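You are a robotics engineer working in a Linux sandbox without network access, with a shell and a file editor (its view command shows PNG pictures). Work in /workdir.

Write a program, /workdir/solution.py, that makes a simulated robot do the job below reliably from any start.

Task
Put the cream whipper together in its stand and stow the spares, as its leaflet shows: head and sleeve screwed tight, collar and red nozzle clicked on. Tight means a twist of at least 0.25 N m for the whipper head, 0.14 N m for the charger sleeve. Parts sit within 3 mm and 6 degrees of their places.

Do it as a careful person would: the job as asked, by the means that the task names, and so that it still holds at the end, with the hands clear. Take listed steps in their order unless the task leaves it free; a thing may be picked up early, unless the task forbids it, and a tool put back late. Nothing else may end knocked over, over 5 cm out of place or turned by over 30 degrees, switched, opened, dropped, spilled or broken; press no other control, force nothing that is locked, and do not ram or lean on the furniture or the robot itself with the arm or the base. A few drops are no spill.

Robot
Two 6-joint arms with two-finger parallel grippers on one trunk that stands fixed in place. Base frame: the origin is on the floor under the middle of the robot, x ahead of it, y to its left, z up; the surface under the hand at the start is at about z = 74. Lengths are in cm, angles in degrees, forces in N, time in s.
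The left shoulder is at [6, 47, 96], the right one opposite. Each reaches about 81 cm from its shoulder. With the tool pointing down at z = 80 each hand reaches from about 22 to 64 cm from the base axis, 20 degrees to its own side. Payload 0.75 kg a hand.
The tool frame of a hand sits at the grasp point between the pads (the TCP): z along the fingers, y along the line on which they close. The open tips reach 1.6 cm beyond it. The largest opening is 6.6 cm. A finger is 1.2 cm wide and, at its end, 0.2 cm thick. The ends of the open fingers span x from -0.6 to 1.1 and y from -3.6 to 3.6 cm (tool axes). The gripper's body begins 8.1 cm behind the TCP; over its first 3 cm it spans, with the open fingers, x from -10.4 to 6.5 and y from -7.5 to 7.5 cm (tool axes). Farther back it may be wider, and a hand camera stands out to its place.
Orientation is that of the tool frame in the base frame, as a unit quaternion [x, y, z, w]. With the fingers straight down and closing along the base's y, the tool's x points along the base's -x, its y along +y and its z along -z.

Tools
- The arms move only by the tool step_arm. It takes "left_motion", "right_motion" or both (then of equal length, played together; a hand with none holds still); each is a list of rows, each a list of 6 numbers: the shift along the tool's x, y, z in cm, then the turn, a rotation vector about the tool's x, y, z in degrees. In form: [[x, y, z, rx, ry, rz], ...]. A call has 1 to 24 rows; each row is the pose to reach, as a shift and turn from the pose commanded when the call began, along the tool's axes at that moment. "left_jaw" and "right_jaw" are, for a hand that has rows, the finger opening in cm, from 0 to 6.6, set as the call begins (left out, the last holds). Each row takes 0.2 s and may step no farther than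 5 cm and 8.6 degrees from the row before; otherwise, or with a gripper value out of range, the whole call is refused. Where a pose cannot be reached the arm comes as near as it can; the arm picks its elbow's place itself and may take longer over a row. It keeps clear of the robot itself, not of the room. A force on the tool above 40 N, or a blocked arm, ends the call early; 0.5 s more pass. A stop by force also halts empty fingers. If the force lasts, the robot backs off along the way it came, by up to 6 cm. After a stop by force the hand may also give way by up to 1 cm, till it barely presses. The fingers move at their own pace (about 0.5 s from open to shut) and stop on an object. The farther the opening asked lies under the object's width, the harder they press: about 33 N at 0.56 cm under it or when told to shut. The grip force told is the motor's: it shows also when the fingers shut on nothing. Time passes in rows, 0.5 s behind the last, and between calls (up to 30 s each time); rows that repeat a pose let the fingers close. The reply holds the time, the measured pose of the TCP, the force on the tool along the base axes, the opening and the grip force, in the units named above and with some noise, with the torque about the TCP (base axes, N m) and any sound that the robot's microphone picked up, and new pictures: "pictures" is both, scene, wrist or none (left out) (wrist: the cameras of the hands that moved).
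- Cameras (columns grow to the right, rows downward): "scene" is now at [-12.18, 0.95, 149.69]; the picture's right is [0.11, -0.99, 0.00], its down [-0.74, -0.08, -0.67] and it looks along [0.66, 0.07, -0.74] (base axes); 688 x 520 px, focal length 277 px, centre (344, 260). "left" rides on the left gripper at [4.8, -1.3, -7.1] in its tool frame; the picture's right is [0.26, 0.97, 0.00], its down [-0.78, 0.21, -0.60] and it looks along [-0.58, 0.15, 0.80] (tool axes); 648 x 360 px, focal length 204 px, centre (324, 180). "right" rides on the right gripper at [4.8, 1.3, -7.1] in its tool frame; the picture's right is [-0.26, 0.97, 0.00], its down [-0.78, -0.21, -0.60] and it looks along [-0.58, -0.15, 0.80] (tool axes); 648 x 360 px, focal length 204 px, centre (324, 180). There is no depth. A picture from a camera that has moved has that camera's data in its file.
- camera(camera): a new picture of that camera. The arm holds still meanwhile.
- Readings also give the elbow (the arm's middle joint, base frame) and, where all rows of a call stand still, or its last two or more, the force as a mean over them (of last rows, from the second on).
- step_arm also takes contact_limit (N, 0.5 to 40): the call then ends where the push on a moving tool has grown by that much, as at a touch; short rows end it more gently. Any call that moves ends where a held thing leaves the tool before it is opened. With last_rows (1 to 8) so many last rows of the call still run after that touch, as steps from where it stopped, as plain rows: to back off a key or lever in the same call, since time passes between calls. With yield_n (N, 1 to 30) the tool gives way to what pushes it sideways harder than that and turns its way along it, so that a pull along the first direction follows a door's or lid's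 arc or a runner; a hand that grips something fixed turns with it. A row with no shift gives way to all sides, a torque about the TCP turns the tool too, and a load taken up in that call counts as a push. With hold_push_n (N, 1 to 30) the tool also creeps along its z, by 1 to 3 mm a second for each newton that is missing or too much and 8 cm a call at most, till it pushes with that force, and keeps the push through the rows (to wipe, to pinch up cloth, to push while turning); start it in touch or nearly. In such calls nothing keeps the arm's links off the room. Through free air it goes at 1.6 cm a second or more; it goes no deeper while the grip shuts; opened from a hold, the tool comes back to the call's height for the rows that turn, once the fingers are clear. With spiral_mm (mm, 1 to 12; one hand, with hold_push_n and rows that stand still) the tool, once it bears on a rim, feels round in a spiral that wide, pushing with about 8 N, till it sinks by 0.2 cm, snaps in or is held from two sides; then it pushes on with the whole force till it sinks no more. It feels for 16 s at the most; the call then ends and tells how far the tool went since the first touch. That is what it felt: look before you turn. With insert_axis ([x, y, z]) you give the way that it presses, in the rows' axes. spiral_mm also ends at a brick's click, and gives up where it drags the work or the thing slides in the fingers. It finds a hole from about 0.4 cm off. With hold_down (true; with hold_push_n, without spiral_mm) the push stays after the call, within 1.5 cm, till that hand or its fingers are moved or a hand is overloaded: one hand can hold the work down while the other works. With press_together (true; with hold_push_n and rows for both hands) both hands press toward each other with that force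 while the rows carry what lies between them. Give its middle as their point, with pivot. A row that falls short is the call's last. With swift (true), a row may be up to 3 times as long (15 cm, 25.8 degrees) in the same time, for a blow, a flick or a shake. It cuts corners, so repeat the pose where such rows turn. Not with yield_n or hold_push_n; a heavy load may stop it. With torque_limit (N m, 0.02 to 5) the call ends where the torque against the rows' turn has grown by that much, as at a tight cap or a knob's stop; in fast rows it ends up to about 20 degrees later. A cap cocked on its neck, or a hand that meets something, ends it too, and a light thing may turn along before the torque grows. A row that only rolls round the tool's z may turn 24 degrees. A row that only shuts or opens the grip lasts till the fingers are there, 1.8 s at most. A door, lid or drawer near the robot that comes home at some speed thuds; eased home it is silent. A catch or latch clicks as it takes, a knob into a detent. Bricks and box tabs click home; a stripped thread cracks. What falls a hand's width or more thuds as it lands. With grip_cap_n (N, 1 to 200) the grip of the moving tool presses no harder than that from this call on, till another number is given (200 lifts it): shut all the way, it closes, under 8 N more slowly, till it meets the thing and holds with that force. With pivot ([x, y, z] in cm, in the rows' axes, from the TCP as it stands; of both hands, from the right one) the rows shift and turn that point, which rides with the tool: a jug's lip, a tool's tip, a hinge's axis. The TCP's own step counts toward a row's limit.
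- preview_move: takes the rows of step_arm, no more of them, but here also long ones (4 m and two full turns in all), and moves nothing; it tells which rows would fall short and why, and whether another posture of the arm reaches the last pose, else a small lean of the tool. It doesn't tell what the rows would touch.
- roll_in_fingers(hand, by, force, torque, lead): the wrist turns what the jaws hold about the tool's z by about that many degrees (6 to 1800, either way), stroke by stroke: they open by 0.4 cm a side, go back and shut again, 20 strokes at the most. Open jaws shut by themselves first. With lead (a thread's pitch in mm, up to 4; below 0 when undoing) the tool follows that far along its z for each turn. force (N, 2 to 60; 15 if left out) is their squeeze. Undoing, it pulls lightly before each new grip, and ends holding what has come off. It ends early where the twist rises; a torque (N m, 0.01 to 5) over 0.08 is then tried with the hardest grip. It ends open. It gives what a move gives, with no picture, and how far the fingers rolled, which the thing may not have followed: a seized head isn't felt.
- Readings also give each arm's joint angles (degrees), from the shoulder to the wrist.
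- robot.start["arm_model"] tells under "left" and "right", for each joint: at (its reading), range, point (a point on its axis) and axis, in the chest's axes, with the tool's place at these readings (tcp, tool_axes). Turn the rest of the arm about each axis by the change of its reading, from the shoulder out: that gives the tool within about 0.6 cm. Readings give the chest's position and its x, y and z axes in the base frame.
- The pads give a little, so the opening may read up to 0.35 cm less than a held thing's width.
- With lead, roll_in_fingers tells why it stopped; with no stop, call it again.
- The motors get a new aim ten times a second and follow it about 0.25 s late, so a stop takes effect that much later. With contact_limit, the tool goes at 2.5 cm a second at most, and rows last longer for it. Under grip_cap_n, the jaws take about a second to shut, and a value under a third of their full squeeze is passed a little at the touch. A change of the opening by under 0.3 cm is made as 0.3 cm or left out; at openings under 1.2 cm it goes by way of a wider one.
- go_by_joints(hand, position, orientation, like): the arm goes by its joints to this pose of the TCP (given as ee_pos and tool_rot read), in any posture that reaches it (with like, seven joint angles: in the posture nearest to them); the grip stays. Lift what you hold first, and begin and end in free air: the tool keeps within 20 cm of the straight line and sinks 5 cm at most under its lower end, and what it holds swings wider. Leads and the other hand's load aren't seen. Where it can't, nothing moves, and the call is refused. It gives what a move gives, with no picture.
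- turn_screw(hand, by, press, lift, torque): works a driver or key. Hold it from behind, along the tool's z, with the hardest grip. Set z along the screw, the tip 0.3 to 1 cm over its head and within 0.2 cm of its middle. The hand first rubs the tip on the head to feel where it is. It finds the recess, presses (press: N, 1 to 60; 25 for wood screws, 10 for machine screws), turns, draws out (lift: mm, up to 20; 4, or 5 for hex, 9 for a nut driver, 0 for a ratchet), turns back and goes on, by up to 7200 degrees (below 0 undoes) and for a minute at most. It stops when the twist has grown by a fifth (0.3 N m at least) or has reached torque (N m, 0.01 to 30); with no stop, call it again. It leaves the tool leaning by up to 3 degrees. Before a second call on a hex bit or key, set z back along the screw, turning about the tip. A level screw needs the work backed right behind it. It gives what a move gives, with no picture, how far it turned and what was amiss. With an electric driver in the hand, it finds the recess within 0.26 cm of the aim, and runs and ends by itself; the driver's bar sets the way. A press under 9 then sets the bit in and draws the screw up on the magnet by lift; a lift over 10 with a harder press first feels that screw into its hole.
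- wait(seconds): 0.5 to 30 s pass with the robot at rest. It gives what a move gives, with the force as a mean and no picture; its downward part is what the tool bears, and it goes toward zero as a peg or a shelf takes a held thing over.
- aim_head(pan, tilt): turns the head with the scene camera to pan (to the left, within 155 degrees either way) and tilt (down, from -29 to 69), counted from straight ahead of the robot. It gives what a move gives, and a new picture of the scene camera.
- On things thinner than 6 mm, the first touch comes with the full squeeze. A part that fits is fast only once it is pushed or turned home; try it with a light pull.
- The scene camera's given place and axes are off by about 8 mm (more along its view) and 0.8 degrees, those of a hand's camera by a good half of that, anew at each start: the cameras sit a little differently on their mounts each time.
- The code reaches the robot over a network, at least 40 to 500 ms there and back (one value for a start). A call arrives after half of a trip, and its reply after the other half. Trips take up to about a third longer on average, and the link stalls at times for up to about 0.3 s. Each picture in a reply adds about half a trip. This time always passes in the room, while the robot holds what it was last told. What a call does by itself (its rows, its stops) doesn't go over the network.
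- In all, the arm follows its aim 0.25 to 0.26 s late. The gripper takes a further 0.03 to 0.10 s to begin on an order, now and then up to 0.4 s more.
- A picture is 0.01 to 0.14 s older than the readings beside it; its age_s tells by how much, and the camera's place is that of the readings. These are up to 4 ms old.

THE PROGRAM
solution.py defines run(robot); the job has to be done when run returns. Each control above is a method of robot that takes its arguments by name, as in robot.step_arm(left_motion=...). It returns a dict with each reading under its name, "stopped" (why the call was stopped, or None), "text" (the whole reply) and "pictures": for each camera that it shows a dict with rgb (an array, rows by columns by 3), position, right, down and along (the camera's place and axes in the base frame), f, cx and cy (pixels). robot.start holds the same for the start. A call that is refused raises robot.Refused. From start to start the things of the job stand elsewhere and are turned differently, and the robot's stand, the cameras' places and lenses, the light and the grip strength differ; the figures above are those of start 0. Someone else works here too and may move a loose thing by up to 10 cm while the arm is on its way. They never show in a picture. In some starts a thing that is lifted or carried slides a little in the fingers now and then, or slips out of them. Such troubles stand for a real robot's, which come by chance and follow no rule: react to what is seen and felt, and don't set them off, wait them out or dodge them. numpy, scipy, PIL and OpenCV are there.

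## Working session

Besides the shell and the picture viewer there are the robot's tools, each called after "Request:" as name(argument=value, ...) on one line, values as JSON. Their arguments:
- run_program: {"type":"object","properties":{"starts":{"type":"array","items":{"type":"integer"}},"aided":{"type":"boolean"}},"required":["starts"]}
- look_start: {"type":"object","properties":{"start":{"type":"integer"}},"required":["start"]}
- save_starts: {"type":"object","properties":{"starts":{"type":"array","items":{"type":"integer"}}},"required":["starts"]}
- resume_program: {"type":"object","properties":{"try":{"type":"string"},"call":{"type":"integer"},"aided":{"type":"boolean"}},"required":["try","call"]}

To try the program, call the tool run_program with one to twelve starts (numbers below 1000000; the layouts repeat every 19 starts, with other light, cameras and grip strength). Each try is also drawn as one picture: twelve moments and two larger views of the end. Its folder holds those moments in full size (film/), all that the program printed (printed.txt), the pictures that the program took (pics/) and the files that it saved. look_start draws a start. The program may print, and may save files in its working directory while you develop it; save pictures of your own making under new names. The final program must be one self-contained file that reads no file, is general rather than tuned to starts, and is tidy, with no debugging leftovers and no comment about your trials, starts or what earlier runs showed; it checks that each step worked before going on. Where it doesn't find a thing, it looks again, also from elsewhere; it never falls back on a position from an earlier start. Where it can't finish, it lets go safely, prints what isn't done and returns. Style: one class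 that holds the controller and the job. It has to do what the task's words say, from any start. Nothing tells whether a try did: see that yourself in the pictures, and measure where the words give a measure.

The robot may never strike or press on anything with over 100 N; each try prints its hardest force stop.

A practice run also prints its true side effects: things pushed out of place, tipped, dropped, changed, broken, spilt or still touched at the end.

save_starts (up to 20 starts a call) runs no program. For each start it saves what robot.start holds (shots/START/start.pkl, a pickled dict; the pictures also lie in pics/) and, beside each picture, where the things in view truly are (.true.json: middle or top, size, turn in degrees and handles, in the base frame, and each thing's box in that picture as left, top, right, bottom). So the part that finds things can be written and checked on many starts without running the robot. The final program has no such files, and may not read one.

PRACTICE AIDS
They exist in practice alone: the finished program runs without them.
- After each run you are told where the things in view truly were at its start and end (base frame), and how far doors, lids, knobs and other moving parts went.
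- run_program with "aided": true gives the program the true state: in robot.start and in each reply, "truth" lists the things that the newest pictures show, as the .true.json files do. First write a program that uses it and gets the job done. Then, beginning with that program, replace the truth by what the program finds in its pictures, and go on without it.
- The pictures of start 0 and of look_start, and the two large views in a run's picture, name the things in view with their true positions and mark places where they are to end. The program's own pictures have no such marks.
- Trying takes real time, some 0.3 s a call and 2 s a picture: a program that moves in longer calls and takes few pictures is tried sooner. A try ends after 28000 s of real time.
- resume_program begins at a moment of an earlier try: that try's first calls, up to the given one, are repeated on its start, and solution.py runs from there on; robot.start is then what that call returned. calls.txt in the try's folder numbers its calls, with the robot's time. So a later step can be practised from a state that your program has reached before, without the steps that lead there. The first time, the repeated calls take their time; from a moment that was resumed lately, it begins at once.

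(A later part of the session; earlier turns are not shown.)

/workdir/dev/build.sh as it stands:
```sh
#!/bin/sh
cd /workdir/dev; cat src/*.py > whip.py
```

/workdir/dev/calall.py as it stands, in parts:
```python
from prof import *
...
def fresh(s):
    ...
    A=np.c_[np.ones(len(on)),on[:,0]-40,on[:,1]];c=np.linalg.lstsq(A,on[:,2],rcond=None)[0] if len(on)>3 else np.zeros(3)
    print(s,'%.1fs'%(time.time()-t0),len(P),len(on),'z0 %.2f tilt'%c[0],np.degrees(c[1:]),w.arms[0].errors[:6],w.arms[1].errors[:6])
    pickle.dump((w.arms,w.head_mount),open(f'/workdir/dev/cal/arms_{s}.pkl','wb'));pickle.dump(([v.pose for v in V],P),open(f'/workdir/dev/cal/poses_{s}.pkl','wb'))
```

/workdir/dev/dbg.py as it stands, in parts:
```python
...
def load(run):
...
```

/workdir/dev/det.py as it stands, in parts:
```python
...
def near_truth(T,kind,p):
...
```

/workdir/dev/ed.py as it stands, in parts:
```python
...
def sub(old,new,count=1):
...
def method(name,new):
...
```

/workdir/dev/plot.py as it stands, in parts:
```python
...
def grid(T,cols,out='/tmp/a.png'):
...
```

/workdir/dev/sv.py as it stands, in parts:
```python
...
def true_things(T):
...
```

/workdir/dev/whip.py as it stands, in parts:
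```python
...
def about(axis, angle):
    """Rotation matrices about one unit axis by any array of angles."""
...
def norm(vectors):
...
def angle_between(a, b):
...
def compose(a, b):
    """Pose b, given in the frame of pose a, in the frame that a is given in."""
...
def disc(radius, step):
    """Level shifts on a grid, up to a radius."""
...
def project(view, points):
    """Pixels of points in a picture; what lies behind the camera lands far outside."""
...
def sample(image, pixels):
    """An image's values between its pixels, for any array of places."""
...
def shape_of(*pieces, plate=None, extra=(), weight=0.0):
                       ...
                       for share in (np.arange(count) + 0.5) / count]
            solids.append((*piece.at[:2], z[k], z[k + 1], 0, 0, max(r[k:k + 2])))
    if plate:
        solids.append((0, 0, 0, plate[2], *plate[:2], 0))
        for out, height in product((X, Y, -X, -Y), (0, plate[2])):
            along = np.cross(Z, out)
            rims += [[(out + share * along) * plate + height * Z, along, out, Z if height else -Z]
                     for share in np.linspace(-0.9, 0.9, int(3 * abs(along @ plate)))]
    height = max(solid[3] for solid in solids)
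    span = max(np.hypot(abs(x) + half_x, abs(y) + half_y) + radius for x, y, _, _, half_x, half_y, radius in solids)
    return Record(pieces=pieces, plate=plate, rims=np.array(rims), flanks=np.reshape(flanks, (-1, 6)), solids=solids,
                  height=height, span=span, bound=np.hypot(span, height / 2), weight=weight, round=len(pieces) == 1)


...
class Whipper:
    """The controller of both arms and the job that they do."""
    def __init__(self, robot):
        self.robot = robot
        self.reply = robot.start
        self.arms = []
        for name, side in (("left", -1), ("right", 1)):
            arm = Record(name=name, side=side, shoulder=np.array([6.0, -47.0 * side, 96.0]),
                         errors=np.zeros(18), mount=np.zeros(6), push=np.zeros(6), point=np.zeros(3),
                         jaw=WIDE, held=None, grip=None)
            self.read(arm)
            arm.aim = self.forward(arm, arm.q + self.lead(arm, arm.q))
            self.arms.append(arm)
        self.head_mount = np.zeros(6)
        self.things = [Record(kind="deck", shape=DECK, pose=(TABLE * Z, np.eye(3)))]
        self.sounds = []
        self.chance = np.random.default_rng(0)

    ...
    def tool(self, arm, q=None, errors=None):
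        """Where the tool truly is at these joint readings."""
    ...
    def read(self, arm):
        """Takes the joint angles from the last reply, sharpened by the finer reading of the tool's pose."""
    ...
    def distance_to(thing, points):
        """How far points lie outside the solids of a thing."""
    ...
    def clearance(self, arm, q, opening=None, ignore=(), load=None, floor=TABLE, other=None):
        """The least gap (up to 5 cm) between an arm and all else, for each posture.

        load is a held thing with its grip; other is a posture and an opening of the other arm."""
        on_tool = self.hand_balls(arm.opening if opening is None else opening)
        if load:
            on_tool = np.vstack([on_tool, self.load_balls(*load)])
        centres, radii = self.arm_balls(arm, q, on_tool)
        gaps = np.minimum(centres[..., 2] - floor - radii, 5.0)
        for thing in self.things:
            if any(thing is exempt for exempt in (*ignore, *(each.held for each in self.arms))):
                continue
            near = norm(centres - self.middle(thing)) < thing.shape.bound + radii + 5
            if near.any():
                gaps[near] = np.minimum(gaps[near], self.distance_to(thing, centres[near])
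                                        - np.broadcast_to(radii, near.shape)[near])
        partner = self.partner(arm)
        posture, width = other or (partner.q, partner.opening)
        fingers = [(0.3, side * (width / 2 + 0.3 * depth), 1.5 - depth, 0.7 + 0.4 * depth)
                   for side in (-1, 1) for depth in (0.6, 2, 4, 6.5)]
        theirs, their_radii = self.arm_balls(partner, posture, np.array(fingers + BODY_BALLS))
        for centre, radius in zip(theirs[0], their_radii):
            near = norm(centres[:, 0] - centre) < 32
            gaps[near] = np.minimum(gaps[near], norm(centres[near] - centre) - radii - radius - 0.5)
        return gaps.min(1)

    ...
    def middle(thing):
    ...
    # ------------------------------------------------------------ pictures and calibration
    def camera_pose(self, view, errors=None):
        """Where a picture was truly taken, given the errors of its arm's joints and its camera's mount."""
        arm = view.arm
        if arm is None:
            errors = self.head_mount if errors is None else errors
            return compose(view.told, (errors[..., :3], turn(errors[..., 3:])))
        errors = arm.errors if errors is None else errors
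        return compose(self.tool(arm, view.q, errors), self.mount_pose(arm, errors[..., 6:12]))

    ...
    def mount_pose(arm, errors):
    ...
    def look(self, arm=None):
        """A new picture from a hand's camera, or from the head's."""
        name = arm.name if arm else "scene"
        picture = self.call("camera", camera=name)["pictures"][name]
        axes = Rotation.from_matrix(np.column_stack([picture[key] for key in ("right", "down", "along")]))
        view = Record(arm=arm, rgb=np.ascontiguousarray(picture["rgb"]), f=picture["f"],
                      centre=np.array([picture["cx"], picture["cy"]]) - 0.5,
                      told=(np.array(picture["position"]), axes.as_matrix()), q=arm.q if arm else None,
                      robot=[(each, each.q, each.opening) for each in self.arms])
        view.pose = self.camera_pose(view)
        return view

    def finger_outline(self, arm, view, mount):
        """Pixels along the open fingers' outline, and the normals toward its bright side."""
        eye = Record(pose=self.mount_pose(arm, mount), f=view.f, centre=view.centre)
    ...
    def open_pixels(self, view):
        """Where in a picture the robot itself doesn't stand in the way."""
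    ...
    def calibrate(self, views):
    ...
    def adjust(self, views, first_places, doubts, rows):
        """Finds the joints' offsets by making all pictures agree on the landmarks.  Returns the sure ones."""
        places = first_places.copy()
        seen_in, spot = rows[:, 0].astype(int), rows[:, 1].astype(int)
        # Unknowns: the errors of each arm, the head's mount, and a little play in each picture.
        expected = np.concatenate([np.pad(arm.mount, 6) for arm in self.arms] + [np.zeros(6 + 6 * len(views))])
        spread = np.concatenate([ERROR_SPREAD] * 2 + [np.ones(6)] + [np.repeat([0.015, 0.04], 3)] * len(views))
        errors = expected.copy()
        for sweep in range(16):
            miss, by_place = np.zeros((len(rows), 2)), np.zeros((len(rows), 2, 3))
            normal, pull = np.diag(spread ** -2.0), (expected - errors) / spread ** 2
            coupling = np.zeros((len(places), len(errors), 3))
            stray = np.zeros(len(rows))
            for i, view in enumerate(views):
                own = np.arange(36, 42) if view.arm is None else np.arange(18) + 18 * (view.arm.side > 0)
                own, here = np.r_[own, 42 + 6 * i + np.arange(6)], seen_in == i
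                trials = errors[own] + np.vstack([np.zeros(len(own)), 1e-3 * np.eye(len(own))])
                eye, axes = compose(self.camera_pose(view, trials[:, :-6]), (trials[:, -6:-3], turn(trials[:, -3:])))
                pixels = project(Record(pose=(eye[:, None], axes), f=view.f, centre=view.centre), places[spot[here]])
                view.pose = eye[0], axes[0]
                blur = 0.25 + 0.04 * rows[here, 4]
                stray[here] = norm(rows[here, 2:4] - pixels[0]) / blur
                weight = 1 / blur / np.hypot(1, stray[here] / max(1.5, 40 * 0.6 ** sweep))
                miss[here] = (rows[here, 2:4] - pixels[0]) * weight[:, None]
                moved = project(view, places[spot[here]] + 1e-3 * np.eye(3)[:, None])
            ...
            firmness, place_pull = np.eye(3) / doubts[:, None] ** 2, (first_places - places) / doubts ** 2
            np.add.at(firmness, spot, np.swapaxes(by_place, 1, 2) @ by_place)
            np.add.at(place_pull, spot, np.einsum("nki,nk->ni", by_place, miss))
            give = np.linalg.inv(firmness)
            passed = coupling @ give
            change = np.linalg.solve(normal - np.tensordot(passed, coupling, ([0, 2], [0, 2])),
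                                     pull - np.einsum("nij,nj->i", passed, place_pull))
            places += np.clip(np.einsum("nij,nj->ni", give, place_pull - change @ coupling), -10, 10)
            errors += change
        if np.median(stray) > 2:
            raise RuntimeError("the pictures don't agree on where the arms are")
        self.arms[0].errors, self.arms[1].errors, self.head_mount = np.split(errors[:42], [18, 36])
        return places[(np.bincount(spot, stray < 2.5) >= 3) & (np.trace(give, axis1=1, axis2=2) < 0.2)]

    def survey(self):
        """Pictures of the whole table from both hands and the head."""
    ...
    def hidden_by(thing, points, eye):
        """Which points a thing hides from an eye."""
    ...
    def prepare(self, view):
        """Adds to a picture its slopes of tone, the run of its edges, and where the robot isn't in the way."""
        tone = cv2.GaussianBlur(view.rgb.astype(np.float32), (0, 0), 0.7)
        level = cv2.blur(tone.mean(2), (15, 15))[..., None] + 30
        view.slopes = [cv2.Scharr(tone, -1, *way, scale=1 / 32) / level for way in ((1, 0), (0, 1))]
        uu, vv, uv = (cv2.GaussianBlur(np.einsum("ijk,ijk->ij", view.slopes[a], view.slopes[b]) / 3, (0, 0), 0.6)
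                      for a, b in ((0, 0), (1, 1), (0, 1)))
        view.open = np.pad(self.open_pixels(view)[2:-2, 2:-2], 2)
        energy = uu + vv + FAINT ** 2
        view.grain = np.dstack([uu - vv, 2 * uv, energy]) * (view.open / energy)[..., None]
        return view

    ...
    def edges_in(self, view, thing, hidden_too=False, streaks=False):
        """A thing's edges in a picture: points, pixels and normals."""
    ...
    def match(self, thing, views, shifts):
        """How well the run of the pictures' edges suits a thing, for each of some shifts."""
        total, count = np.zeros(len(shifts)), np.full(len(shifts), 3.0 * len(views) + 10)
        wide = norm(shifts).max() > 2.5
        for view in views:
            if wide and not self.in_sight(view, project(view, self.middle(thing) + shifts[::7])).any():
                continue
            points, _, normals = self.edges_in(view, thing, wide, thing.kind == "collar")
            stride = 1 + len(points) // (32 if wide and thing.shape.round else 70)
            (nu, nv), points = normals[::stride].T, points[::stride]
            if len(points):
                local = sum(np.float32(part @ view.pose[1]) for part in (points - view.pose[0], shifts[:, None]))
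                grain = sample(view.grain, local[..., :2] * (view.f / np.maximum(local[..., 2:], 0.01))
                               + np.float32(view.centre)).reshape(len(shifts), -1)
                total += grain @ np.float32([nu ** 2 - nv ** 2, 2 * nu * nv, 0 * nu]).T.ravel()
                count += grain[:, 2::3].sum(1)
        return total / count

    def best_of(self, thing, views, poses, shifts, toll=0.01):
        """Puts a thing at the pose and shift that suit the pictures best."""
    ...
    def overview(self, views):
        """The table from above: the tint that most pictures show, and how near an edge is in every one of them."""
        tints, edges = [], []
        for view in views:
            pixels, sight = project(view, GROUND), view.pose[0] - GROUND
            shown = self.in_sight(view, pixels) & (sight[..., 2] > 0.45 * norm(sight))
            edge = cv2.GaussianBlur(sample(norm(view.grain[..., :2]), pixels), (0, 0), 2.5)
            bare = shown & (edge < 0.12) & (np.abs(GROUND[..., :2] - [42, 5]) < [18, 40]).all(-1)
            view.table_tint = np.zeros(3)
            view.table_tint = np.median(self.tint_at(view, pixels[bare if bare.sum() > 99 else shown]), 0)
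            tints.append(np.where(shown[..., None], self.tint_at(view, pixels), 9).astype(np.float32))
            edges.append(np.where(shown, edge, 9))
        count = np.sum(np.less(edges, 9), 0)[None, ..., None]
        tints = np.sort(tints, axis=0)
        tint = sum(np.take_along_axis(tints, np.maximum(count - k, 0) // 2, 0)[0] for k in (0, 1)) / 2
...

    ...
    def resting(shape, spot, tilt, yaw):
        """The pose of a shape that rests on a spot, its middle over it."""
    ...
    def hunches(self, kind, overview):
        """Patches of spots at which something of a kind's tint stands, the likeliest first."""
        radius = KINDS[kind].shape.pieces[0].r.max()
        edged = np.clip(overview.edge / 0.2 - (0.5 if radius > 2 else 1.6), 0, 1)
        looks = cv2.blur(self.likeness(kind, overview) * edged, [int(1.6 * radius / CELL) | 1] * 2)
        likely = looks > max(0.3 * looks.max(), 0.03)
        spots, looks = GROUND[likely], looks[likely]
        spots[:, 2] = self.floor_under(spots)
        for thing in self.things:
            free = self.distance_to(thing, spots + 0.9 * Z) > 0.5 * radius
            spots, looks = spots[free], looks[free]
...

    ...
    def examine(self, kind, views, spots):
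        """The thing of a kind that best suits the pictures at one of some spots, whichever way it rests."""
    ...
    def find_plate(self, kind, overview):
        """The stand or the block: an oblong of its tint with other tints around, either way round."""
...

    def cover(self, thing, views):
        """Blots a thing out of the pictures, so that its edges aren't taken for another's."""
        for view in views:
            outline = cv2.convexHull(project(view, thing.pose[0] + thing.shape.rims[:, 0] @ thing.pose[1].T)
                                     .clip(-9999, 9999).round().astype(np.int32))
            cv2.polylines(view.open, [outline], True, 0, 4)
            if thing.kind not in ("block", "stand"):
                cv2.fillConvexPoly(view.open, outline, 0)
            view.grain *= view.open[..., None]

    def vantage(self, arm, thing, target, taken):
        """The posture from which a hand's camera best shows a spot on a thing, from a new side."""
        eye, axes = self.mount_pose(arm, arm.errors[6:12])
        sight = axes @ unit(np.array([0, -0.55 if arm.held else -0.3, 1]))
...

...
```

View /tmp/a.png

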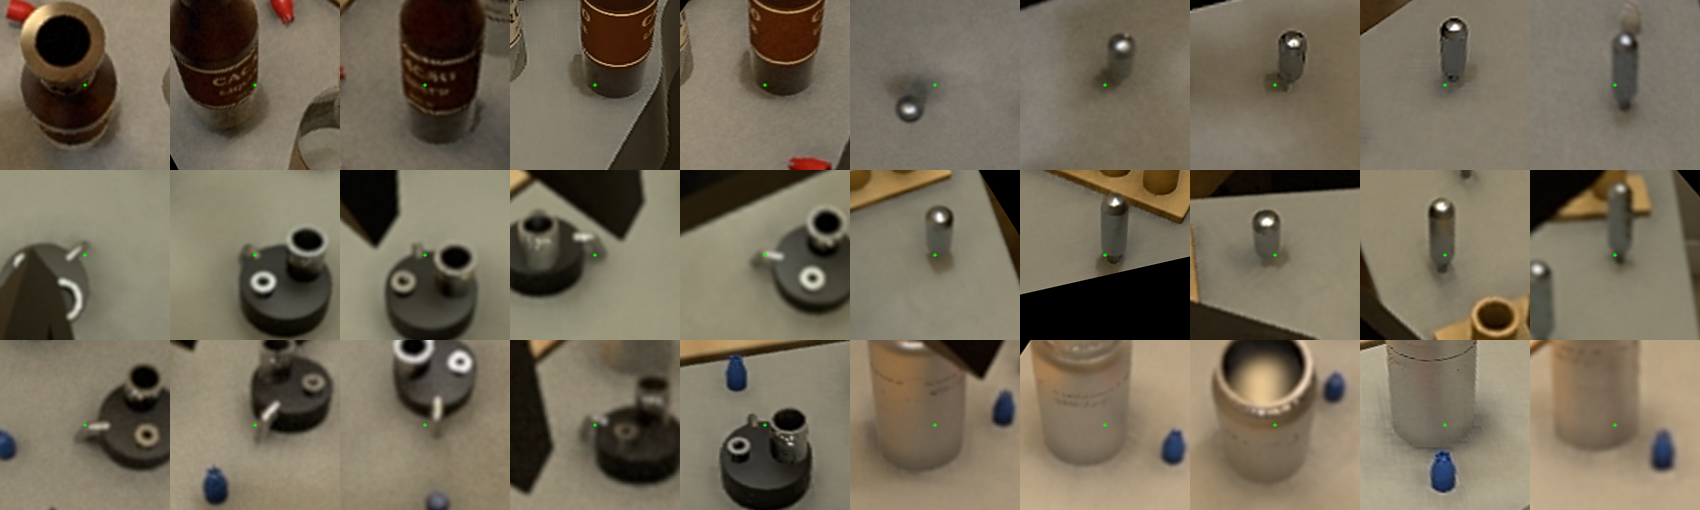

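```bash
cd /workdir && sed 's/^            errors += change/            errors += change;print(sweep,errors[36:42],errors[12:15],np.median(stray).round(2),np.median(stray[seen_in==14]).round(2),places.min(0).round(),places.max(0).round(),(stray[seen_in==14]>4).sum())/' dev/whip.py > /tmp/whipd.py && cat > /tmp/c.py <<'E'
from det import *
from calall import fresh
sys.path.insert(0,'/tmp');import whipd
w,V,T=fresh(37);Whipper.adjust=whipd.Whipper.adjust
w.calibrate(V)
w,V,T=survey(31);L=true_things(T);c=[t for t in L if t.kind=='charger'][0]
print([v.open.sum() for v in V[:5]],V[0].open.flags['C_CONTIGUOUS'],V[0].grain.dtype);w.cover(c,V);print([v.open.sum() for v in V[:5]])
E
./py /tmp/c.py; tail -22 dev/det.py | cut -c1-220
```

```text
0 [12.79  7.00  8.27  4.57 -7.48  0.20] [ 0.67  1.19 -0.03] 15.08 6.7 [ 33.00 -50.00  34.00] [  82.00   53.00  100.00] 27
1 [ 17.39   8.61  11.77   6.08 -10.77  -0.61] [ 0.97  1.44  0.19] 2.09 5.39 [ 33.00 -50.00  32.00] [  81.00   57.00  101.00] 26
2 [ 19.71   7.26  12.70   5.43 -12.36  -0.76] [ 1.02  1.56  0.19] 1.28 3.48 [ 33.00 -50.00  31.00] [  79.00   57.00  101.00] 16
3 [ 19.34   5.33  12.48   4.21 -12.25  -0.49] [ 0.88  1.52  0.14] 1.08 4.13 [ 33.00 -50.00  30.00] [  79.00   57.00  101.00] 20
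4 [ 17.87   2.79  11.93   2.56 -11.48  -0.05] [ 0.65  1.42  0.11] 0.94 3.92 [ 33.00 -50.00  30.00] [  80.00   58.00  101.00] 18
5 [14.38  0.24 11.51  0.95 -9.59  0.52] [ 0.31  1.16  0.10] 0.86 4.1 [ 33.00 -50.00  30.00] [  80.00   59.00  101.00] 21
6 [ 8.89 -1.59 11.77 -0.07 -6.59  1.09] [-0.13  0.74  0.18] 0.75 4.53 [ 33.00 -50.00  30.00] [  81.00   60.00  101.00] 24
7 [ 5.80 -2.03 12.48 -0.23 -4.90  1.27] [-0.41  0.50  0.26] 0.68 6.73 [ 33.00 -50.00  30.00] [  81.00   61.00  101.00] 25
8 [ 5.16 -2.07 12.73 -0.25 -4.59  1.25] [-0.50  0.44  0.29] 0.63 9.09 [ 33.00 -50.00  30.00] [  81.00   62.00  101.00] 26
9 [ 4.88 -2.12 12.83 -0.28 -4.46  1.23] [-0.53  0.42  0.30] 0.63 10.93 [ 33.00 -50.00  30.00] [  81.00   63.00  101.00] 26
10 [ 4.70 -2.14 12.87 -0.31 -4.37  1.21] [-0.54  0.41  0.31] 0.61 11.4 [ 33.00 -50.00  30.00] [  81.00   63.00  101.00] 26
11 [ 4.59 -2.14 12.89 -0.32 -4.31  1.19] [-0.55  0.40  0.31] 0.6 11.78 [ 33.00 -50.00  30.00] [  82.00   63.00  101.00] 26
12 [ 4.55 -2.13 12.90 -0.33 -4.29  1.17] [-0.55  0.40  0.31] 0.6 12.07 [ 33.00 -50.00  30.00] [  82.00   63.00  101.00] 26
13 [ 4.53 -2.12 12.90 -0.33 -4.28  1.16] [-0.55  0.40  0.32] 0.6 12.27 [ 33.00 -50.00  30.00] [  82.00   63.00  101.00] 26
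14 [ 4.52 -2.11 12.90 -0.33 -4.27  1.15] [-0.55  0.40  0.32] 0.6 12.43 [ 33.00 -50.00  30.00] [  82.00   63.00  101.00] 26
15 [ 4.51 -2.10 12.91 -0.33 -4.26  1.14] [-0.55  0.40  0.32] 0.59 12.56 [ 33.00 -50.00  30.00] [  82.00   63.00  101.00] 26
[np.uint64(143386), np.uint64(143219), np.uint64(141777), np.uint64(143567), np.uint64(143482)] True float32
[np.uint64(142944), np.uint64(142905), np.uint64(141517), np.uint64(143317), np.uint64(143125)]
  for s in map(int,sys.argv[1:]):
    w,V,T=survey(s);t0=time.time();w.find_leaflets(V);txt=str(s)+' L'+','.join('%.1f'%norm((t.pose[0]-near_truth(T,'leaflet',t.pose[0])[1]['centre'])[:2]+[2,0]) for t in w.things[1:])
    for t in w.things[1:]: w.cover(t,V)
    for kind,K in KINDS.items():
      ov=w.overview(V)
      for n in range(K.count):
        if K.shape.plate: C=[w.find_plate(kind,ov)]
        else:
          H=w.hunches(kind,ov)
          if n==0: cache={}
          for h in H:
            if h.tobytes() not in cache: cache[h.tobytes()]=w.examine(kind,V,h)
          C=[cache[h.tobytes()] for h in H]
        if not C: txt+=' NONE';continue
        o=np.argsort([-c.score for c in C]);w.things.append(C[o[0]]);w.cover(C[o[0]],V);k=0;txt+=' '+kind[:3]+kind.split()[-1][0]
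        for i in o:
            c=C[i];d,t=near_truth(T,kind,w.middle(c));ok=d<1.8+(kind=='head');tilt=angle_between(c.pose[1][:,2],Z)
            if i==o[0]: txt+=('%.0f'%(100*c.score)+('' if abs(tilt-t['tilt'])<20 else '!TILT')) if ok else '!WRONG%.0f(%.0f,%.0f t%d e%.2f)'%(100*c.score,*c.pose[0][:2],tilt,ov.edge[norm(GROUND-w.middle(c)*[1,1,0]-74.9*Z
            elif not ok:
                if c.score>C[o[0]].score-.2: txt+='/%.0f'%(100*c.score)
                break
    print(txt,'%.0fs'%(time.time()-t0),flush=True)
```

```bash
cd /workdir && ./py - <<'E'
from ed import *
sub('''    height = max(solid[3] for solid in solids)
    span = max(np.hypot(abs(x) + half_x, abs(y) + half_y) + radius for x, y, _, _, half_x, half_y, radius in solids)
    return Record(pieces=pieces, plate=plate, rims=np.array(rims), flanks=np.reshape(flanks, (-1, 6)), solids=solids,
                  height=height, span=span, bound=np.hypot(span, height / 2), weight=weight, round=len(pieces) == 1)''',
'''    ring = about(Z, np.arange(15, 360, 30)) @ X
    corners = np.vstack([[x, y, z] + np.sign(ring) * [half_x, half_y, 0] + radius * ring
                         for x, y, *levels, half_x, half_y, radius in solids for z in levels])
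    height, span = corners[:, 2].max(), norm(corners[:, :2]).max()
    return Record(pieces=pieces, plate=plate, rims=np.array(rims), flanks=np.reshape(flanks, (-1, 6)), solids=solids,
                  corners=corners, height=height, span=span, bound=np.hypot(span, height / 2), weight=weight,
                  round=len(pieces) == 1)''')
method('cover','''
    def cover(self, thing, views):
        """Blots a thing out of the pictures, so that its edges aren't taken for another's."""
        corners = thing.pose[0] + thing.shape.corners @ thing.pose[1].T
        for view in views:
            ahead = (corners - view.pose[0]) @ view.pose[1][:, 2] > 1
            if ahead.any():
                outline = cv2.convexHull(project(view, corners[ahead]).round().astype(np.int32))
                cv2.polylines(view.open, [outline], True, 0, 4)
                if thing.kind not in ("block", "stand"):
                    cv2.fillConvexPoly(view.open, outline, 0)
                view.grain *= view.open[..., None]
''')
method('camera_pose','''
    def camera_pose(self, view, errors=None):
        """Where a hand's picture was truly taken, given the errors of its arm."""
        errors = view.arm.errors if errors is None else errors
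        return compose(self.tool(view.arm, view.q, errors), self.mount_pose(view.arm, errors[..., 6:12]))
''')
sub('''                      told=(np.array(picture["position"]), axes.as_matrix()), q=arm.q if arm else None,''','''                      pose=(np.array(picture["position"]), axes.as_matrix()), q=arm and arm.q,''')
sub('''        view.pose = self.camera_pose(view)
        return view

    def finger''','''        if arm:
            view.pose = self.camera_pose(view)
        return view

    def finger''')
sub("        self.head_mount = np.zeros(6)\n","")
sub("the errors of each arm, the head's mount, and","the errors of each arm, and")
sub("[np.zeros(6 + 6 * len(views))]","[np.zeros(6 * len(views))]")
sub(" + [np.ones(6)] + "," + ")
sub('''            own = np.arange(36, 42) if view.arm is None else np.arange(18) + 18 * (view.arm.side > 0)
                own, here = np.r_[own, 42 + 6 * i + np.arange(6)], seen_in == i
''','''            own, here = np.r_[18 * (view.arm.side > 0) + np.arange(18), 36 + 6 * i + np.arange(6)], seen_in == i
''')
sub("self.arms[0].errors, self.arms[1].errors, self.head_mount = np.split(errors[:42], [18, 36])","self.arms[0].errors, self.arms[1].errors = errors[:18], errors[18:36]")
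method('find_leaflets','''
    def find_leaflets(self, scene, views):
        """The leaflets lean back in a row behind the things, where the head's camera shows them whole."""
        for y in (10, -58):
            leaflet = Record(kind="leaflet", shape=LEAFLET)
            poses = [self.resting(LEAFLET, np.array([67, y, TABLE]), -60, yaw) for yaw in np.arange(-9, 10, 1.5)]
            if self.best_of(leaflet, [scene], poses, disc(24, 0.3) * [0.6, 1, 1], 0) > 0.25:
                self.best_of(leaflet, [scene, *views], [leaflet.pose], disc(2.4, 0.2))
                self.fit(leaflet, views, [1, 1, 0.2, 0, 1, 2])
                self.things.append(leaflet)
                self.cover(leaflet, views)
''')
sub('''    def vantage(''','''    def find(self, kind, views, count=1):
        """The things of a kind that the pictures show best, besides all those that are known."""
        overview = self.overview(views)
        if KINDS[kind].shape.plate:
            choices = [self.find_plate(kind, overview)]
        else:
            choices = [self.examine(kind, views, spots) for spots in self.hunches(kind, overview)[:12 + 4 * count]]
        found = []
        for thing in sorted(choices, key=lambda thing: -thing.score):
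            apart = all(norm(self.middle(thing) - self.middle(other)) > 1.7 for other in found)
            if apart and len(found) < count and self.match(thing, views, np.zeros((1, 3)))[0] > 0.22:
                found.append(thing)
                self.cover(thing, views)
        self.things += found
        self.choices = choices
        return found

    def vantage(''')
sub("the mouth","the mouth",0) if 0 else None
s=open('dev/det.py').read()
s=s[:s.index("    w,V,T=survey")]+'''    w,V,T=survey(s);t0=time.time();w.find_leaflets(V.pop(),V);txt=str(s)+' L'+','.join('%.1f'%norm((t.pose[0]-near_truth(T,'leaflet',t.pose[0])[1]['centre'])[:2]+[2,0]) for t in w.things[1:])
    for kind,K in KINDS.items():
        F=w.find(kind,V,K.count);txt+=' '+kind[:3]+kind.split()[-1][0]
        if len(F)<K.count: txt+='!MISS'
        for c in F:
            d,t=near_truth(T,kind,w.middle(c));ok=d<1.8+(kind=='head');tilt=angle_between(c.pose[1][:,2],Z)
            txt+=(':%.0f'%(100*c.score)+('' if abs(tilt-t['tilt'])<20 else '!TILT')) if ok else '!WRONG%.0f(%.0f,%.0f t%d)'%(100*c.score,*c.pose[0][:2],tilt)
        b=max([c.score for c in w.choices if near_truth(T,kind,w.middle(c))[0]>3 and not any(c is f for f in F)]+[0])
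        if F and b>F[-1].score-.2: txt+='/%.0f'%(100*b)
    print(txt,'%.0fs'%(time.time()-t0),flush=True)
    pickle.dump([(t.kind,t.pose) for t in w.things],open(f'/workdir/dev/cal/things_{s}.pkl','wb'))
'''
open('dev/det.py','w').write(s)
s=open('dev/calall.py').read().replace('w.calibrate(V)','w.calibrate(V[:14])').replace('w.head_mount','0').replace("'z0 %.2f tilt'%c[0],np.degrees(c[1:]),w.arms[0].errors[:6],w.arms[1].errors[:6]","[np.abs((a.errors-np.pad(a.mount,6))/ERROR_SPREAD).max().round(1).item() for a in w.arms],end='; '");open('dev/calall.py','w').write(s)
E
(./py dev/calall.py $(seq 19 28) > /tmp/o1 &  ./py dev/calall.py $(seq 29 37) > /tmp/o2; wait); cat /tmp/o1 /tmp/o2; echo
(./py dev/det.py $(seq 19 28) > /tmp/o1 &  ./py dev/det.py $(seq 29 37) > /tmp/o2; wait); cat /tmp/o1 /tmp/o2
```

```text
19 1.5s 101 2 [1.3, 1.3]; 20 1.4s 84 1 [1.4, 1.3]; 21 1.8s 108 1 [1.2, 1.1]; 22 2.4s 170 2 [0.8, 1.5]; 23 1.6s 99 0 [1.3, 1.3]; 24 2.6s 172 4 [1.1, 0.9]; 25 1.6s 88 0 [1.7, 1.6]; 26 1.8s 79 3 [1.1, 1.0]; 27 2.2s 123 0 [1.0, 1.2]; 28 1.7s 98 2 [1.0, 1.1]; 29 1.7s 127 4 [0.8, 0.9]; 30 1.9s 108 2 [1.8, 1.3]; 31 2.2s 149 1 [1.4, 1.0]; 32 2.4s 173 5 [1.5, 1.2]; 33 2.2s 77 0 [1.4, 1.3]; 34 1.9s 83 1 [0.9, 1.4]; 35 2.5s 163 0 [1.2, 0.6]; 36 2.3s 126 5 [1.2, 1.6]; 37 2.5s 161 1 [1.0, 1.1]; 
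19 L0.4,2.6 blob:51 stas:43 brob:66/48 yelb:53 blub:58 jigj:72 flaf:76 cleb:60 heah:70 seas:76 sles:67 chac:71:65:63!WRONG41(73,33 t90)/36 redn:53 blun:67 pinp!MISS colc!WRONG39(41,-25 t0)/31 whin!WRONG34(37,8 t0)/31 40s
20 L0.7,1.2 blob:48 stas:43 brob:55 yelb:53 blub:55 jigj:70 flaf:70 cleb:48 heah:60 seas:77 sles:65 chac:67:63:62:61 redn:63 blun:63 pinp:53 colc!WRONG30(59,24 t89)/28 whin!WRONG47(37,-12 t0)/32 47s
21 L0.6,1.5 blob:44 stas:39 brob:48 yelb!MISS blub!MISS jigj!MISS flaf:75 cleb!MISS heah:53 seas:83 sles:65 chac:68:66:60:51/35 redn:62 blun:69 pinp:42 colc!WRONG25(72,38 t89)/24 whin!WRONG41(35,-9 t0)/39 39s
22 L0.8,0.7 blob:46 stas:43 brob:64 yelb:45/30 blub:56 jigj:68 flaf:74 cleb:59 heah:69 seas:78 sles:58 chac:68:65:61:59/44 redn:58 blun:59 pinp:45 colc!WRONG40(41,-31 t89)/29 whin!WRONG49(32,-9 t0)/48 43s
23 L0.6,0.6 blob:48 stas:41 brob:61 yelb:47 blub:55 jigj:67 flaf:71 cleb:44 heah:61 seas:80 sles:62/42 chac:62:60:59!WRONG54(55,36 t90)/35 redn:53 blun!WRONG29(51,15 t105) pinp:52 colc!WRONG31(59,35 t90)/30 whin!WRONG34(35,-10 t105)/33 43s
24 L0.2,0.1 blob:41 stas:38 brob:62 yelb:48 blub:55 jigj:64 flaf:75 cleb:47 heah:59 seas:81 sles:60 chac:72:70:62!WRONG35(77,36 t89)/33 redn:60 blun:67 pinp:46 colc:34/29 whin!WRONG43(45,-13 t0)/32 45s
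25 L4.2,5.8 blob:51 stas:46 brob:61 yelb:57 blub:51 jigj!MISS flaf:74 cleb:52 heah:63 seas:75 sles:69/55 chac:74:68:62!WRONG37(42,33 t89)/35 redn:55 blun:60 pinp:58 colc!WRONG37(60,7 t89)/31 whin:43/30 45s
26 L0.2,0.7 blob:45 stas:40 brob:60 yelb!WRONG25(39,-45 t0)/19 blub:31/21 jigj!MISS flaf:71 cleb:44/28 heah:61 seas:83 sles:58/44 chac:66:65:58:56 redn:51 blun:55 pinp:44 colc:35/33 whin:34/33 47s
27 L0.1,0.0 blob:49 stas:42 brob:61 yelb:58 blub:58 jigj:69 flaf:72 cleb:50 heah:67 seas:81 sles:64 chac:70:67:61:48/36 redn:57 blun:64 pinp:52 colc:37/32 whin!WRONG40(45,-28 t105)/39 44s
28 L0.3,0.2 blob:49 stas:42 brob:61 yelb:46 blub:53 jigj:68 flaf:74 cleb:50 heah:62 seas:82 sles:63 chac:67:65:64:63 redn:61 blun:67 pinp:37/26 colc!WRONG28(55,17 t89)/26 whin!WRONG41(27,3 t0)/35 43s
29 L71.8,0.5 blob:48 stas:44 brob:62 yelb:59 blub:59 jigj:71 flaf:70 cleb:51 heah:60 seas:82 sles:70 chac:70:69:68:63/43 redn:60 blun:63 pinp!MISS colc:35/32 whin:46/37 42s
30 L0.3,0.3 blob:44 stas:42 brob:64 yelb:59 blub:59 jigj:69 flaf:72 cleb:51 heah:65 seas:81 sles:66 chac:66:65:56!WRONG46(43,1 t89)/44 redn:47 blun:63 pinp:51 colc:34/29 whin:42/34 46s
31 L0.2,2.4 blob:47 stas:42 brob:56 yelb:57 blub:59 jigj:69 flaf:73 cleb:55 heah:60 seas:81 sles:59 chac:76:63:62:55/38 redn:56 blun:63 pinp!WRONG25(42,-15 t80)/14 colc:36/34 whin!WRONG52(30,-10 t0)/52 45s
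32 L1.4,1.4 blob:43 stas:40 brob:61 yelb:54 blub:54 jigj:65 flaf:73 cleb:49 heah:56 seas:80 sles:64 chac:71:71:65:63 redn:63 blun:65 pinp:49 colc!WRONG34(60,25 t90)/31 whin!WRONG46(29,-9 t0)/32 43s
33 L0.8,1.3 blob:46 stas:41 brob:58/42 yelb:51 blub:51 jigj:69 flaf:75 cleb:44 heah:65 seas:79 sles:61 chac:65:59:56:51/32 redn:53 blun:67 pinp:40 colc!WRONG40(53,30 t89)/28 whin!WRONG49(29,-11 t0)/31 42s
34 L0.7,0.9 blob:48 stas:43 brob:59 yelb:52 blub:54 jigj:58 flaf:72 cleb:46 heah:54 seas:81 sles:67 chac:66:63:61!WRONG35(78,36 t90)/35 redn:57 blun:67 pinp:33/24 colc:38/30 whin:42/33 38s
35 L0.2,1.0 blob:44 stas:38 brob:61 yelb:51 blub:53 jigj:69 flaf:75 cleb:48 heah:63 seas:77 sles:58 chac:71:66:61:61 redn:63 blun:64 pinp!WRONG23(40,-25 t79)/22 colc!WRONG37(42,18 t0)/33 whin!WRONG48(38,2 t0)/42 44s
36 L0.3,0.2 blob:48 stas:43 brob:66 yelb:57 blub:59 jigj:70 flaf:70 cleb:55 heah:67 seas:80 sles:62 chac:71:69:67:66 redn:56 blun:65 pinp:50 colc:45/37 whin:41/34 46s
37 L0.4,0.4 blob:47 stas:41 brob:64 yelb:56 blub:57 jigj:69 flaf:75 cleb:52 heah:62 seas:79 sles:66 chac:67:66!WRONG36(78,47 t89)!WRONG31(77,37 t89)/29 redn:55 blun:65 pinp:36/18 colc!WRONG33(43,16 t90)/30 whin!WRONG39(32,6 t0)/39 47s
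```

```bash
cd /workdir && cat > /tmp/c.py <<'E'
from det import *
I=[]
f=lambda a:np.ascontiguousarray(np.swapaxes(a,0,1)[::-1,::-1])
for s in (22,19):
    w,V,T=survey(s);V.pop()
    for k,p in pickle.load(open(f'dev/cal/things_{s}.pkl','rb'))[1:-2]:
        t=Record(kind=k,pose=p,shape=KINDS[k].shape if k in KINDS else LEAFLET);w.things.append(t);w.cover(t,V)
    ov=w.overview(V)
    I+=[V[i].rgb[...,::-1]//(3-2*V[i].open[...,None]) for i in (4,7)]+[cv2.applyColorMap(f(np.clip(ov.edge*ov.trust*300,0,255).astype(np.uint8)),cv2.COLORMAP_INFERNO)]
grid(I,3)
E
./py /tmp/c.py
```

```text
(no output)
```

View /tmp/a.png

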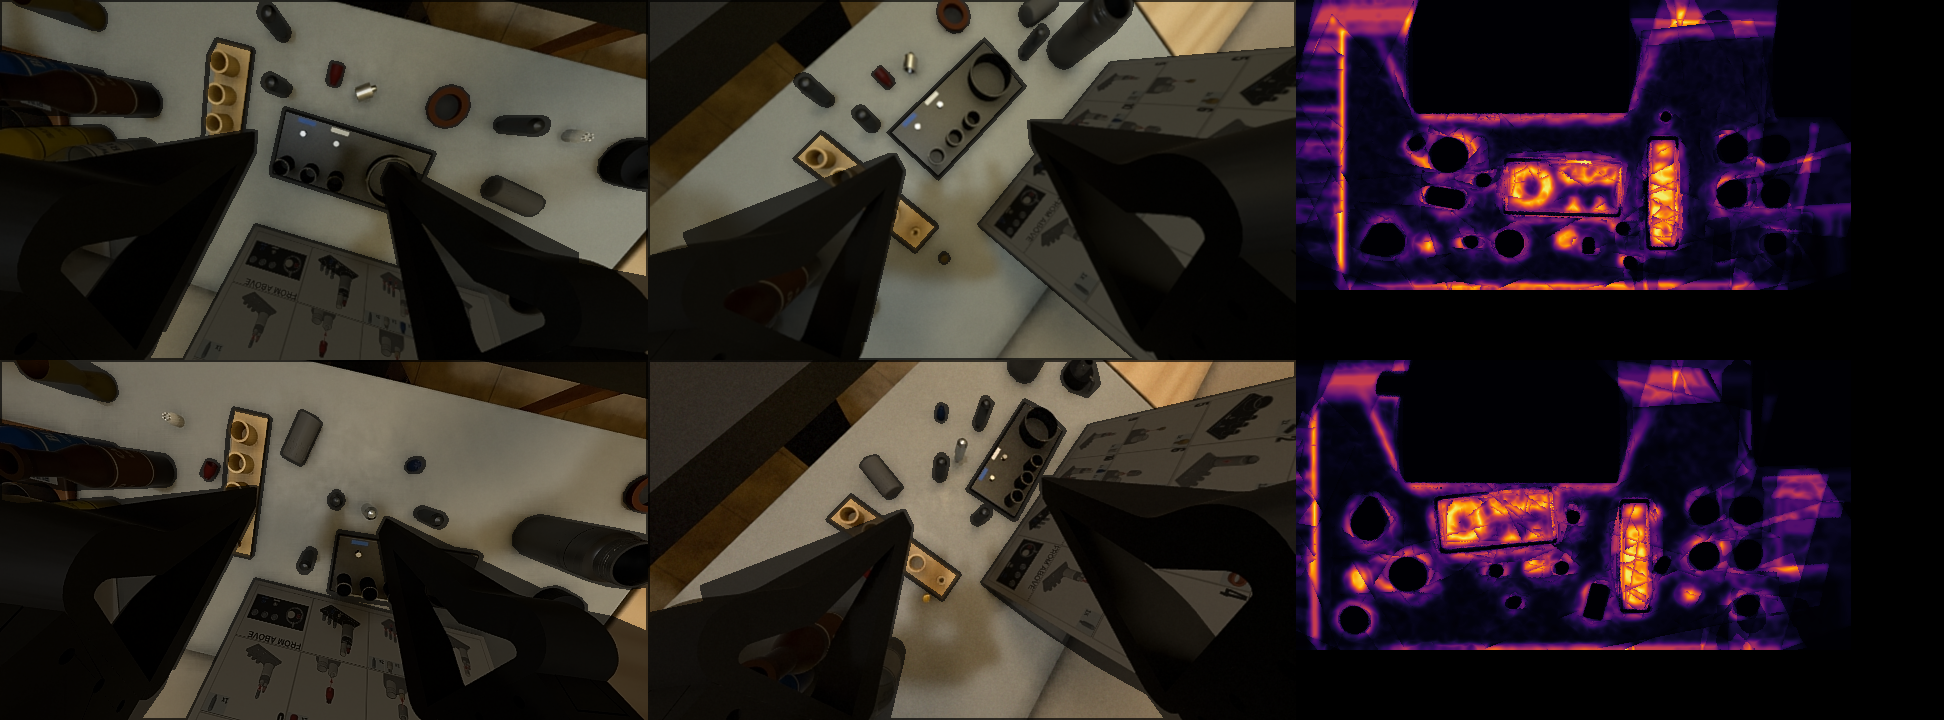

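```bash
cd /workdir && ./py - <<'E'
from ed import *
sub('''        uu, vv, uv = (cv2.GaussianBlur(np.einsum("ijk,ijk->ij", view.slopes[a], view.slopes[b]) / 3, (0, 0), 0.6)
                      for a, b in ((0, 0), (1, 1), (0, 1)))
''','''        uu, vv, uv = (cv2.GaussianBlur(np.einsum("ijk,ijk->ij", view.slopes[a], view.slopes[b]) / 3, (0, 0), 0.6)
                      for a, b in ((0, 0), (1, 1), (0, 1)))
        shading = cv2.morphologyEx(uu + vv, cv2.MORPH_OPEN, np.ones((5, 5), np.uint8))
''')
sub("energy = uu + vv + FAINT ** 2","energy = uu + vv + FAINT ** 2 + np.minimum(3 * shading, 12 * FAINT ** 2)")
sub("count += grain[:, 2::3].sum(1)","count += np.sqrt(grain[:, 2::3].sum(1) * len(points))")
sub("points, _, normals = self.edges_in(view, thing, wide, thing.kind == \"collar\")","points, _, normals = self.edges_in(view, thing, wide or view.covered, thing.kind == \"collar\")")
sub("        view.open = np.pad(self.open_pixels(view)[2:-2, 2:-2], 2)\n","        view.open, view.covered = np.pad(self.open_pixels(view)[2:-2, 2:-2], 2), False\n")
sub('''                if thing.kind not in ("block", "stand"):
                    cv2.fill''','''                if not thing.shape.plate:
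                    cv2.fill''')
sub('''            ahead = (corners''','''            view.covered = True
            ahead = (corners''')
sub('''            edge = cv2.GaussianBlur(sample(norm(view.grain[..., :2]), pixels), (0, 0), 2.5)
''','''            for thing in self.things:
                if thing.kind == "leaflet":
                    shown[shown] = ~self.hidden_by(thing, GROUND[shown], view.pose[0])
            edge, clear = (cv2.GaussianBlur(sample(each, pixels), (0, 0), 2.5)
                           for each in (norm(view.grain[..., :2]), np.float32(view.open)))
            edge, shown = edge / (clear + 0.01), shown & (clear > 0.6)
''')
sub("(0.5 if radius > 2 else 1.6)","(0.3 if radius > 2 else 0.9)")
sub("max(0.3 * looks.max(), 0.03)","max(0.2 * looks.max(), 0.03)")
sub("[:12 + 4 * count]","")
sub("free = self.distance_to(thing, spots + 0.9 * Z) > 0.5 * radius","free = self.distance_to(thing, spots + [[0.9 * Z], [1.7 * Z]]).min(0) > 0.6 * min(radius, 1.2)")
E
(./py dev/det.py $(seq 19 28) > /tmp/o1 &  ./py dev/det.py $(seq 29 37) > /tmp/o2; wait); cat /tmp/o1 /tmp/o2
```

```text
19 L0.4,5.8 blob:51 stas:44 brob:50/35 yelb:35/15 blub:33 jigj:63 flaf:52 cleb:30/14 heah:63 seas:63 sles:50 chac:56:55:51!WRONG28(54,-50 t90)/20 redn:35 blun:60 pinp:33 colc:31/17 whin!WRONG24(37,8 t0)/14 50s
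20 L0.7,1.2 blob:48 stas:44 brob:38 yelb:33 blub:35 jigj:54 flaf:54 cleb:22/9 heah:47 seas:68 sles:52 chac:55:49:48:43 redn:56 blun:51 pinp:42 colc:23/17 whin:32/18 49s
21 L0.6,1.5 blob:44 stas:39 brob:34/18 yelb!MISS blub!MISS jigj!MISS flaf:57 cleb!MISS heah:48 seas:71 sles:53 chac:53:53:50:29/20 redn:55 blun:60 pinp:34/14 colc!MISS whin!MISS 50s
22 L0.8,0.7 blob:46 stas:43 brob:46/33 yelb:31/14 blub:34 jigj:56 flaf:56 cleb:25/14 heah:52 seas:69 sles:45/26 chac:57:55:47:45 redn:51 blun:53 pinp:38 colc:31/14 whin:32/24 57s
23 L0.6,0.6 blob:48 stas:41 brob:40 yelb:29/11 blub:31/12 jigj:54 flaf:55 cleb!MISS heah:52 seas:65 sles:52 chac:48:48:44:37/35 redn:44 blun:56 pinp:31/13 colc:23/18 whin!WRONG24(53,11 t104)/24 50s
24 L0.2,0.1 blob:41 stas:38 brob:42 yelb:30/13 blub:34 jigj:48 flaf:60 cleb!MISS heah:51 seas:66 sles:48 chac:57:56:50!WRONG24(35,-23 t89)/18 redn!WRONG26(34,-8 t104)/22 blun:59 pinp!MISS colc:26/14 whin:26/21 52s
25 L3.6,4.8 blob:51 stas:46 brob:42 yelb:38 blub:29/13 jigj:51 flaf:59 cleb:25/12 heah:56 seas:58 sles:48/30 chac:59:59:53!WRONG30(42,34 t90)/29 redn:51 blun:47 pinp:35 colc!WRONG23(60,18 t90)/22 whin:31/25 63s
26 L0.2,0.7 blob:45 stas:40 brob:39 yelb:27/11 blub:31/14 jigj:49 flaf:54 cleb!MISS heah:48 seas:73 sles:41/23 chac:53:44:42:40/25 redn:35 blun:46 pinp:37 colc:26/20 whin!WRONG26(56,14 t104)/15 56s
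27 L0.1,0.0 blob:49 stas:42 brob:40 yelb:37 blub:34 jigj:58 flaf:58 cleb:22/12 heah:55 seas:67 sles:52 chac!MISS:56:52:35/20 redn:49 blun:58 pinp:44 colc:30/18 whin:25/19 50s
28 L0.3,0.2 blob:49 stas:42 brob:43 yelb:32/14 blub:32/14 jigj:52 flaf:53 cleb:24/13 heah:54 seas:65 sles:47/27 chac:56:52:48:45 redn:51 blun:60 pinp:25/13 colc:22/16 whin:27/22 46s
29 L71.8,0.5 blob:48 stas:44 brob:42/32 yelb:36 blub:30 jigj:62 flaf:52 cleb:24/15 heah:42 seas:70 sles:60 chac:59:56:53:42/35 redn:53 blun:54 pinp:27/12 colc:25/22 whin!WRONG33(49,-48 t104)/17 51s
30 L0.3,0.3 blob:44 stas:42 brob:46 yelb:36/17 blub:27/14 jigj:61 flaf:55 cleb:25/14 heah:53 seas:70 sles:51 chac:50:50:46!WRONG31(50,-48 t89)/26 redn:42 blun:57 pinp:42 colc:27/16 whin:32/24 48s
31 L0.2,2.4 blob:47 stas:42 brob:38 yelb:35 blub:33 jigj:53 flaf:60 cleb:26/14 heah:53 seas:70 sles:47 chac:62:49:47:35/22 redn:49 blun:56 pinp!MISS colc:29/17 whin:27/19 53s
32 L1.4,1.4 blob:43 stas:40 brob:38/28 yelb:33 blub:30/11 jigj:47 flaf:48 cleb!MISS heah:48 seas:67 sles:49 chac:58:56:54:41/21 redn:51 blun:55 pinp:35 colc!MISS whin:31/29 52s
33 L0.8,1.3 blob:46 stas:41 brob:41/31 yelb:35 blub:30/12 jigj:51 flaf:58 cleb!MISS heah:57 seas:70 sles:48 chac:54:43:38:34/22 redn:49 blun:61 pinp:25/14 colc:23/17 whin:35 50s
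34 L0.7,0.9 blob:48 stas:43 brob:40 yelb:35 blub:36 jigj:46 flaf:53 cleb!MISS heah:49 seas:70 sles:55 chac!MISS:53:52:46 redn:53 blun:62 pinp!MISS colc:32/20 whin:32/27 44s
35 L0.2,1.2 blob:44 stas:39 brob:40/27 yelb:32 blub:30/10 jigj:53 flaf:56 cleb!MISS heah:48 seas:67 sles:47 chac:60:50:48:44 redn:57 blun:59 pinp:46 colc:25/17 whin:28/21 49s
36 L0.3,0.2 blob:48 stas:44 brob:45 yelb:35 blub:28/8 jigj:60 flaf:53 cleb:26/13 heah:52 seas:70 sles:48 chac:63:55:54:54 redn:51 blun:60 pinp:41 colc!MISS whin:30/21 50s
37 L0.4,0.4 blob:47 stas:41 brob:44 yelb:35 blub:33/18 jigj:56 flaf:53 cleb:24/17 heah:54 seas:69 sles:53 chac:55:51!WRONG28(33,24 t90)!WRONG24(32,2 t90)/28 redn!WRONG26(57,-47 t104)/17 blun!MISS pinp:30/14 colc:23/18 whin!WRONG29(32,6 t0)/25 53s
```

```bash
cd /workdir && cat > /tmp/c.py <<'E'
from det import *
I=[]
f=lambda a:np.ascontiguousarray(np.swapaxes(a,0,1)[::-1,::-1])
for s in (24,37,34,30):
    w,V,T=survey(s);V.pop();raw=w.overview(V)
    for k,p in pickle.load(open(f'dev/cal/things_{s}.pkl','rb'))[1:]:
        if k=='charger': break
        t=Record(kind=k,pose=p,shape=KINDS[k].shape if k in KINDS else LEAFLET);w.things.append(t);w.cover(t,V)
    ov=w.overview(V)
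    J=[f(np.clip(np.exp(np.minimum(ov.tint,3)@np.linalg.inv(TINT_AXES))*140,0,255).astype(np.uint8))[...,::-1].copy()]+[cv2.applyColorMap(f(np.clip(a*300,0,255).astype(np.uint8)),cv2.COLORMAP_INFERNO) for a in (ov.edge,ov.trust*.8)]
    for t in T:
        if t['size'][0]<2.5: cv2.circle(J[1],(int((56-t['centre'][1])*5),int((78-t['centre'][0])*5)),13,(0,255,0))
    I+=J
grid(I,3)
E
./py /tmp/c.py
```

```text
(no output)
```

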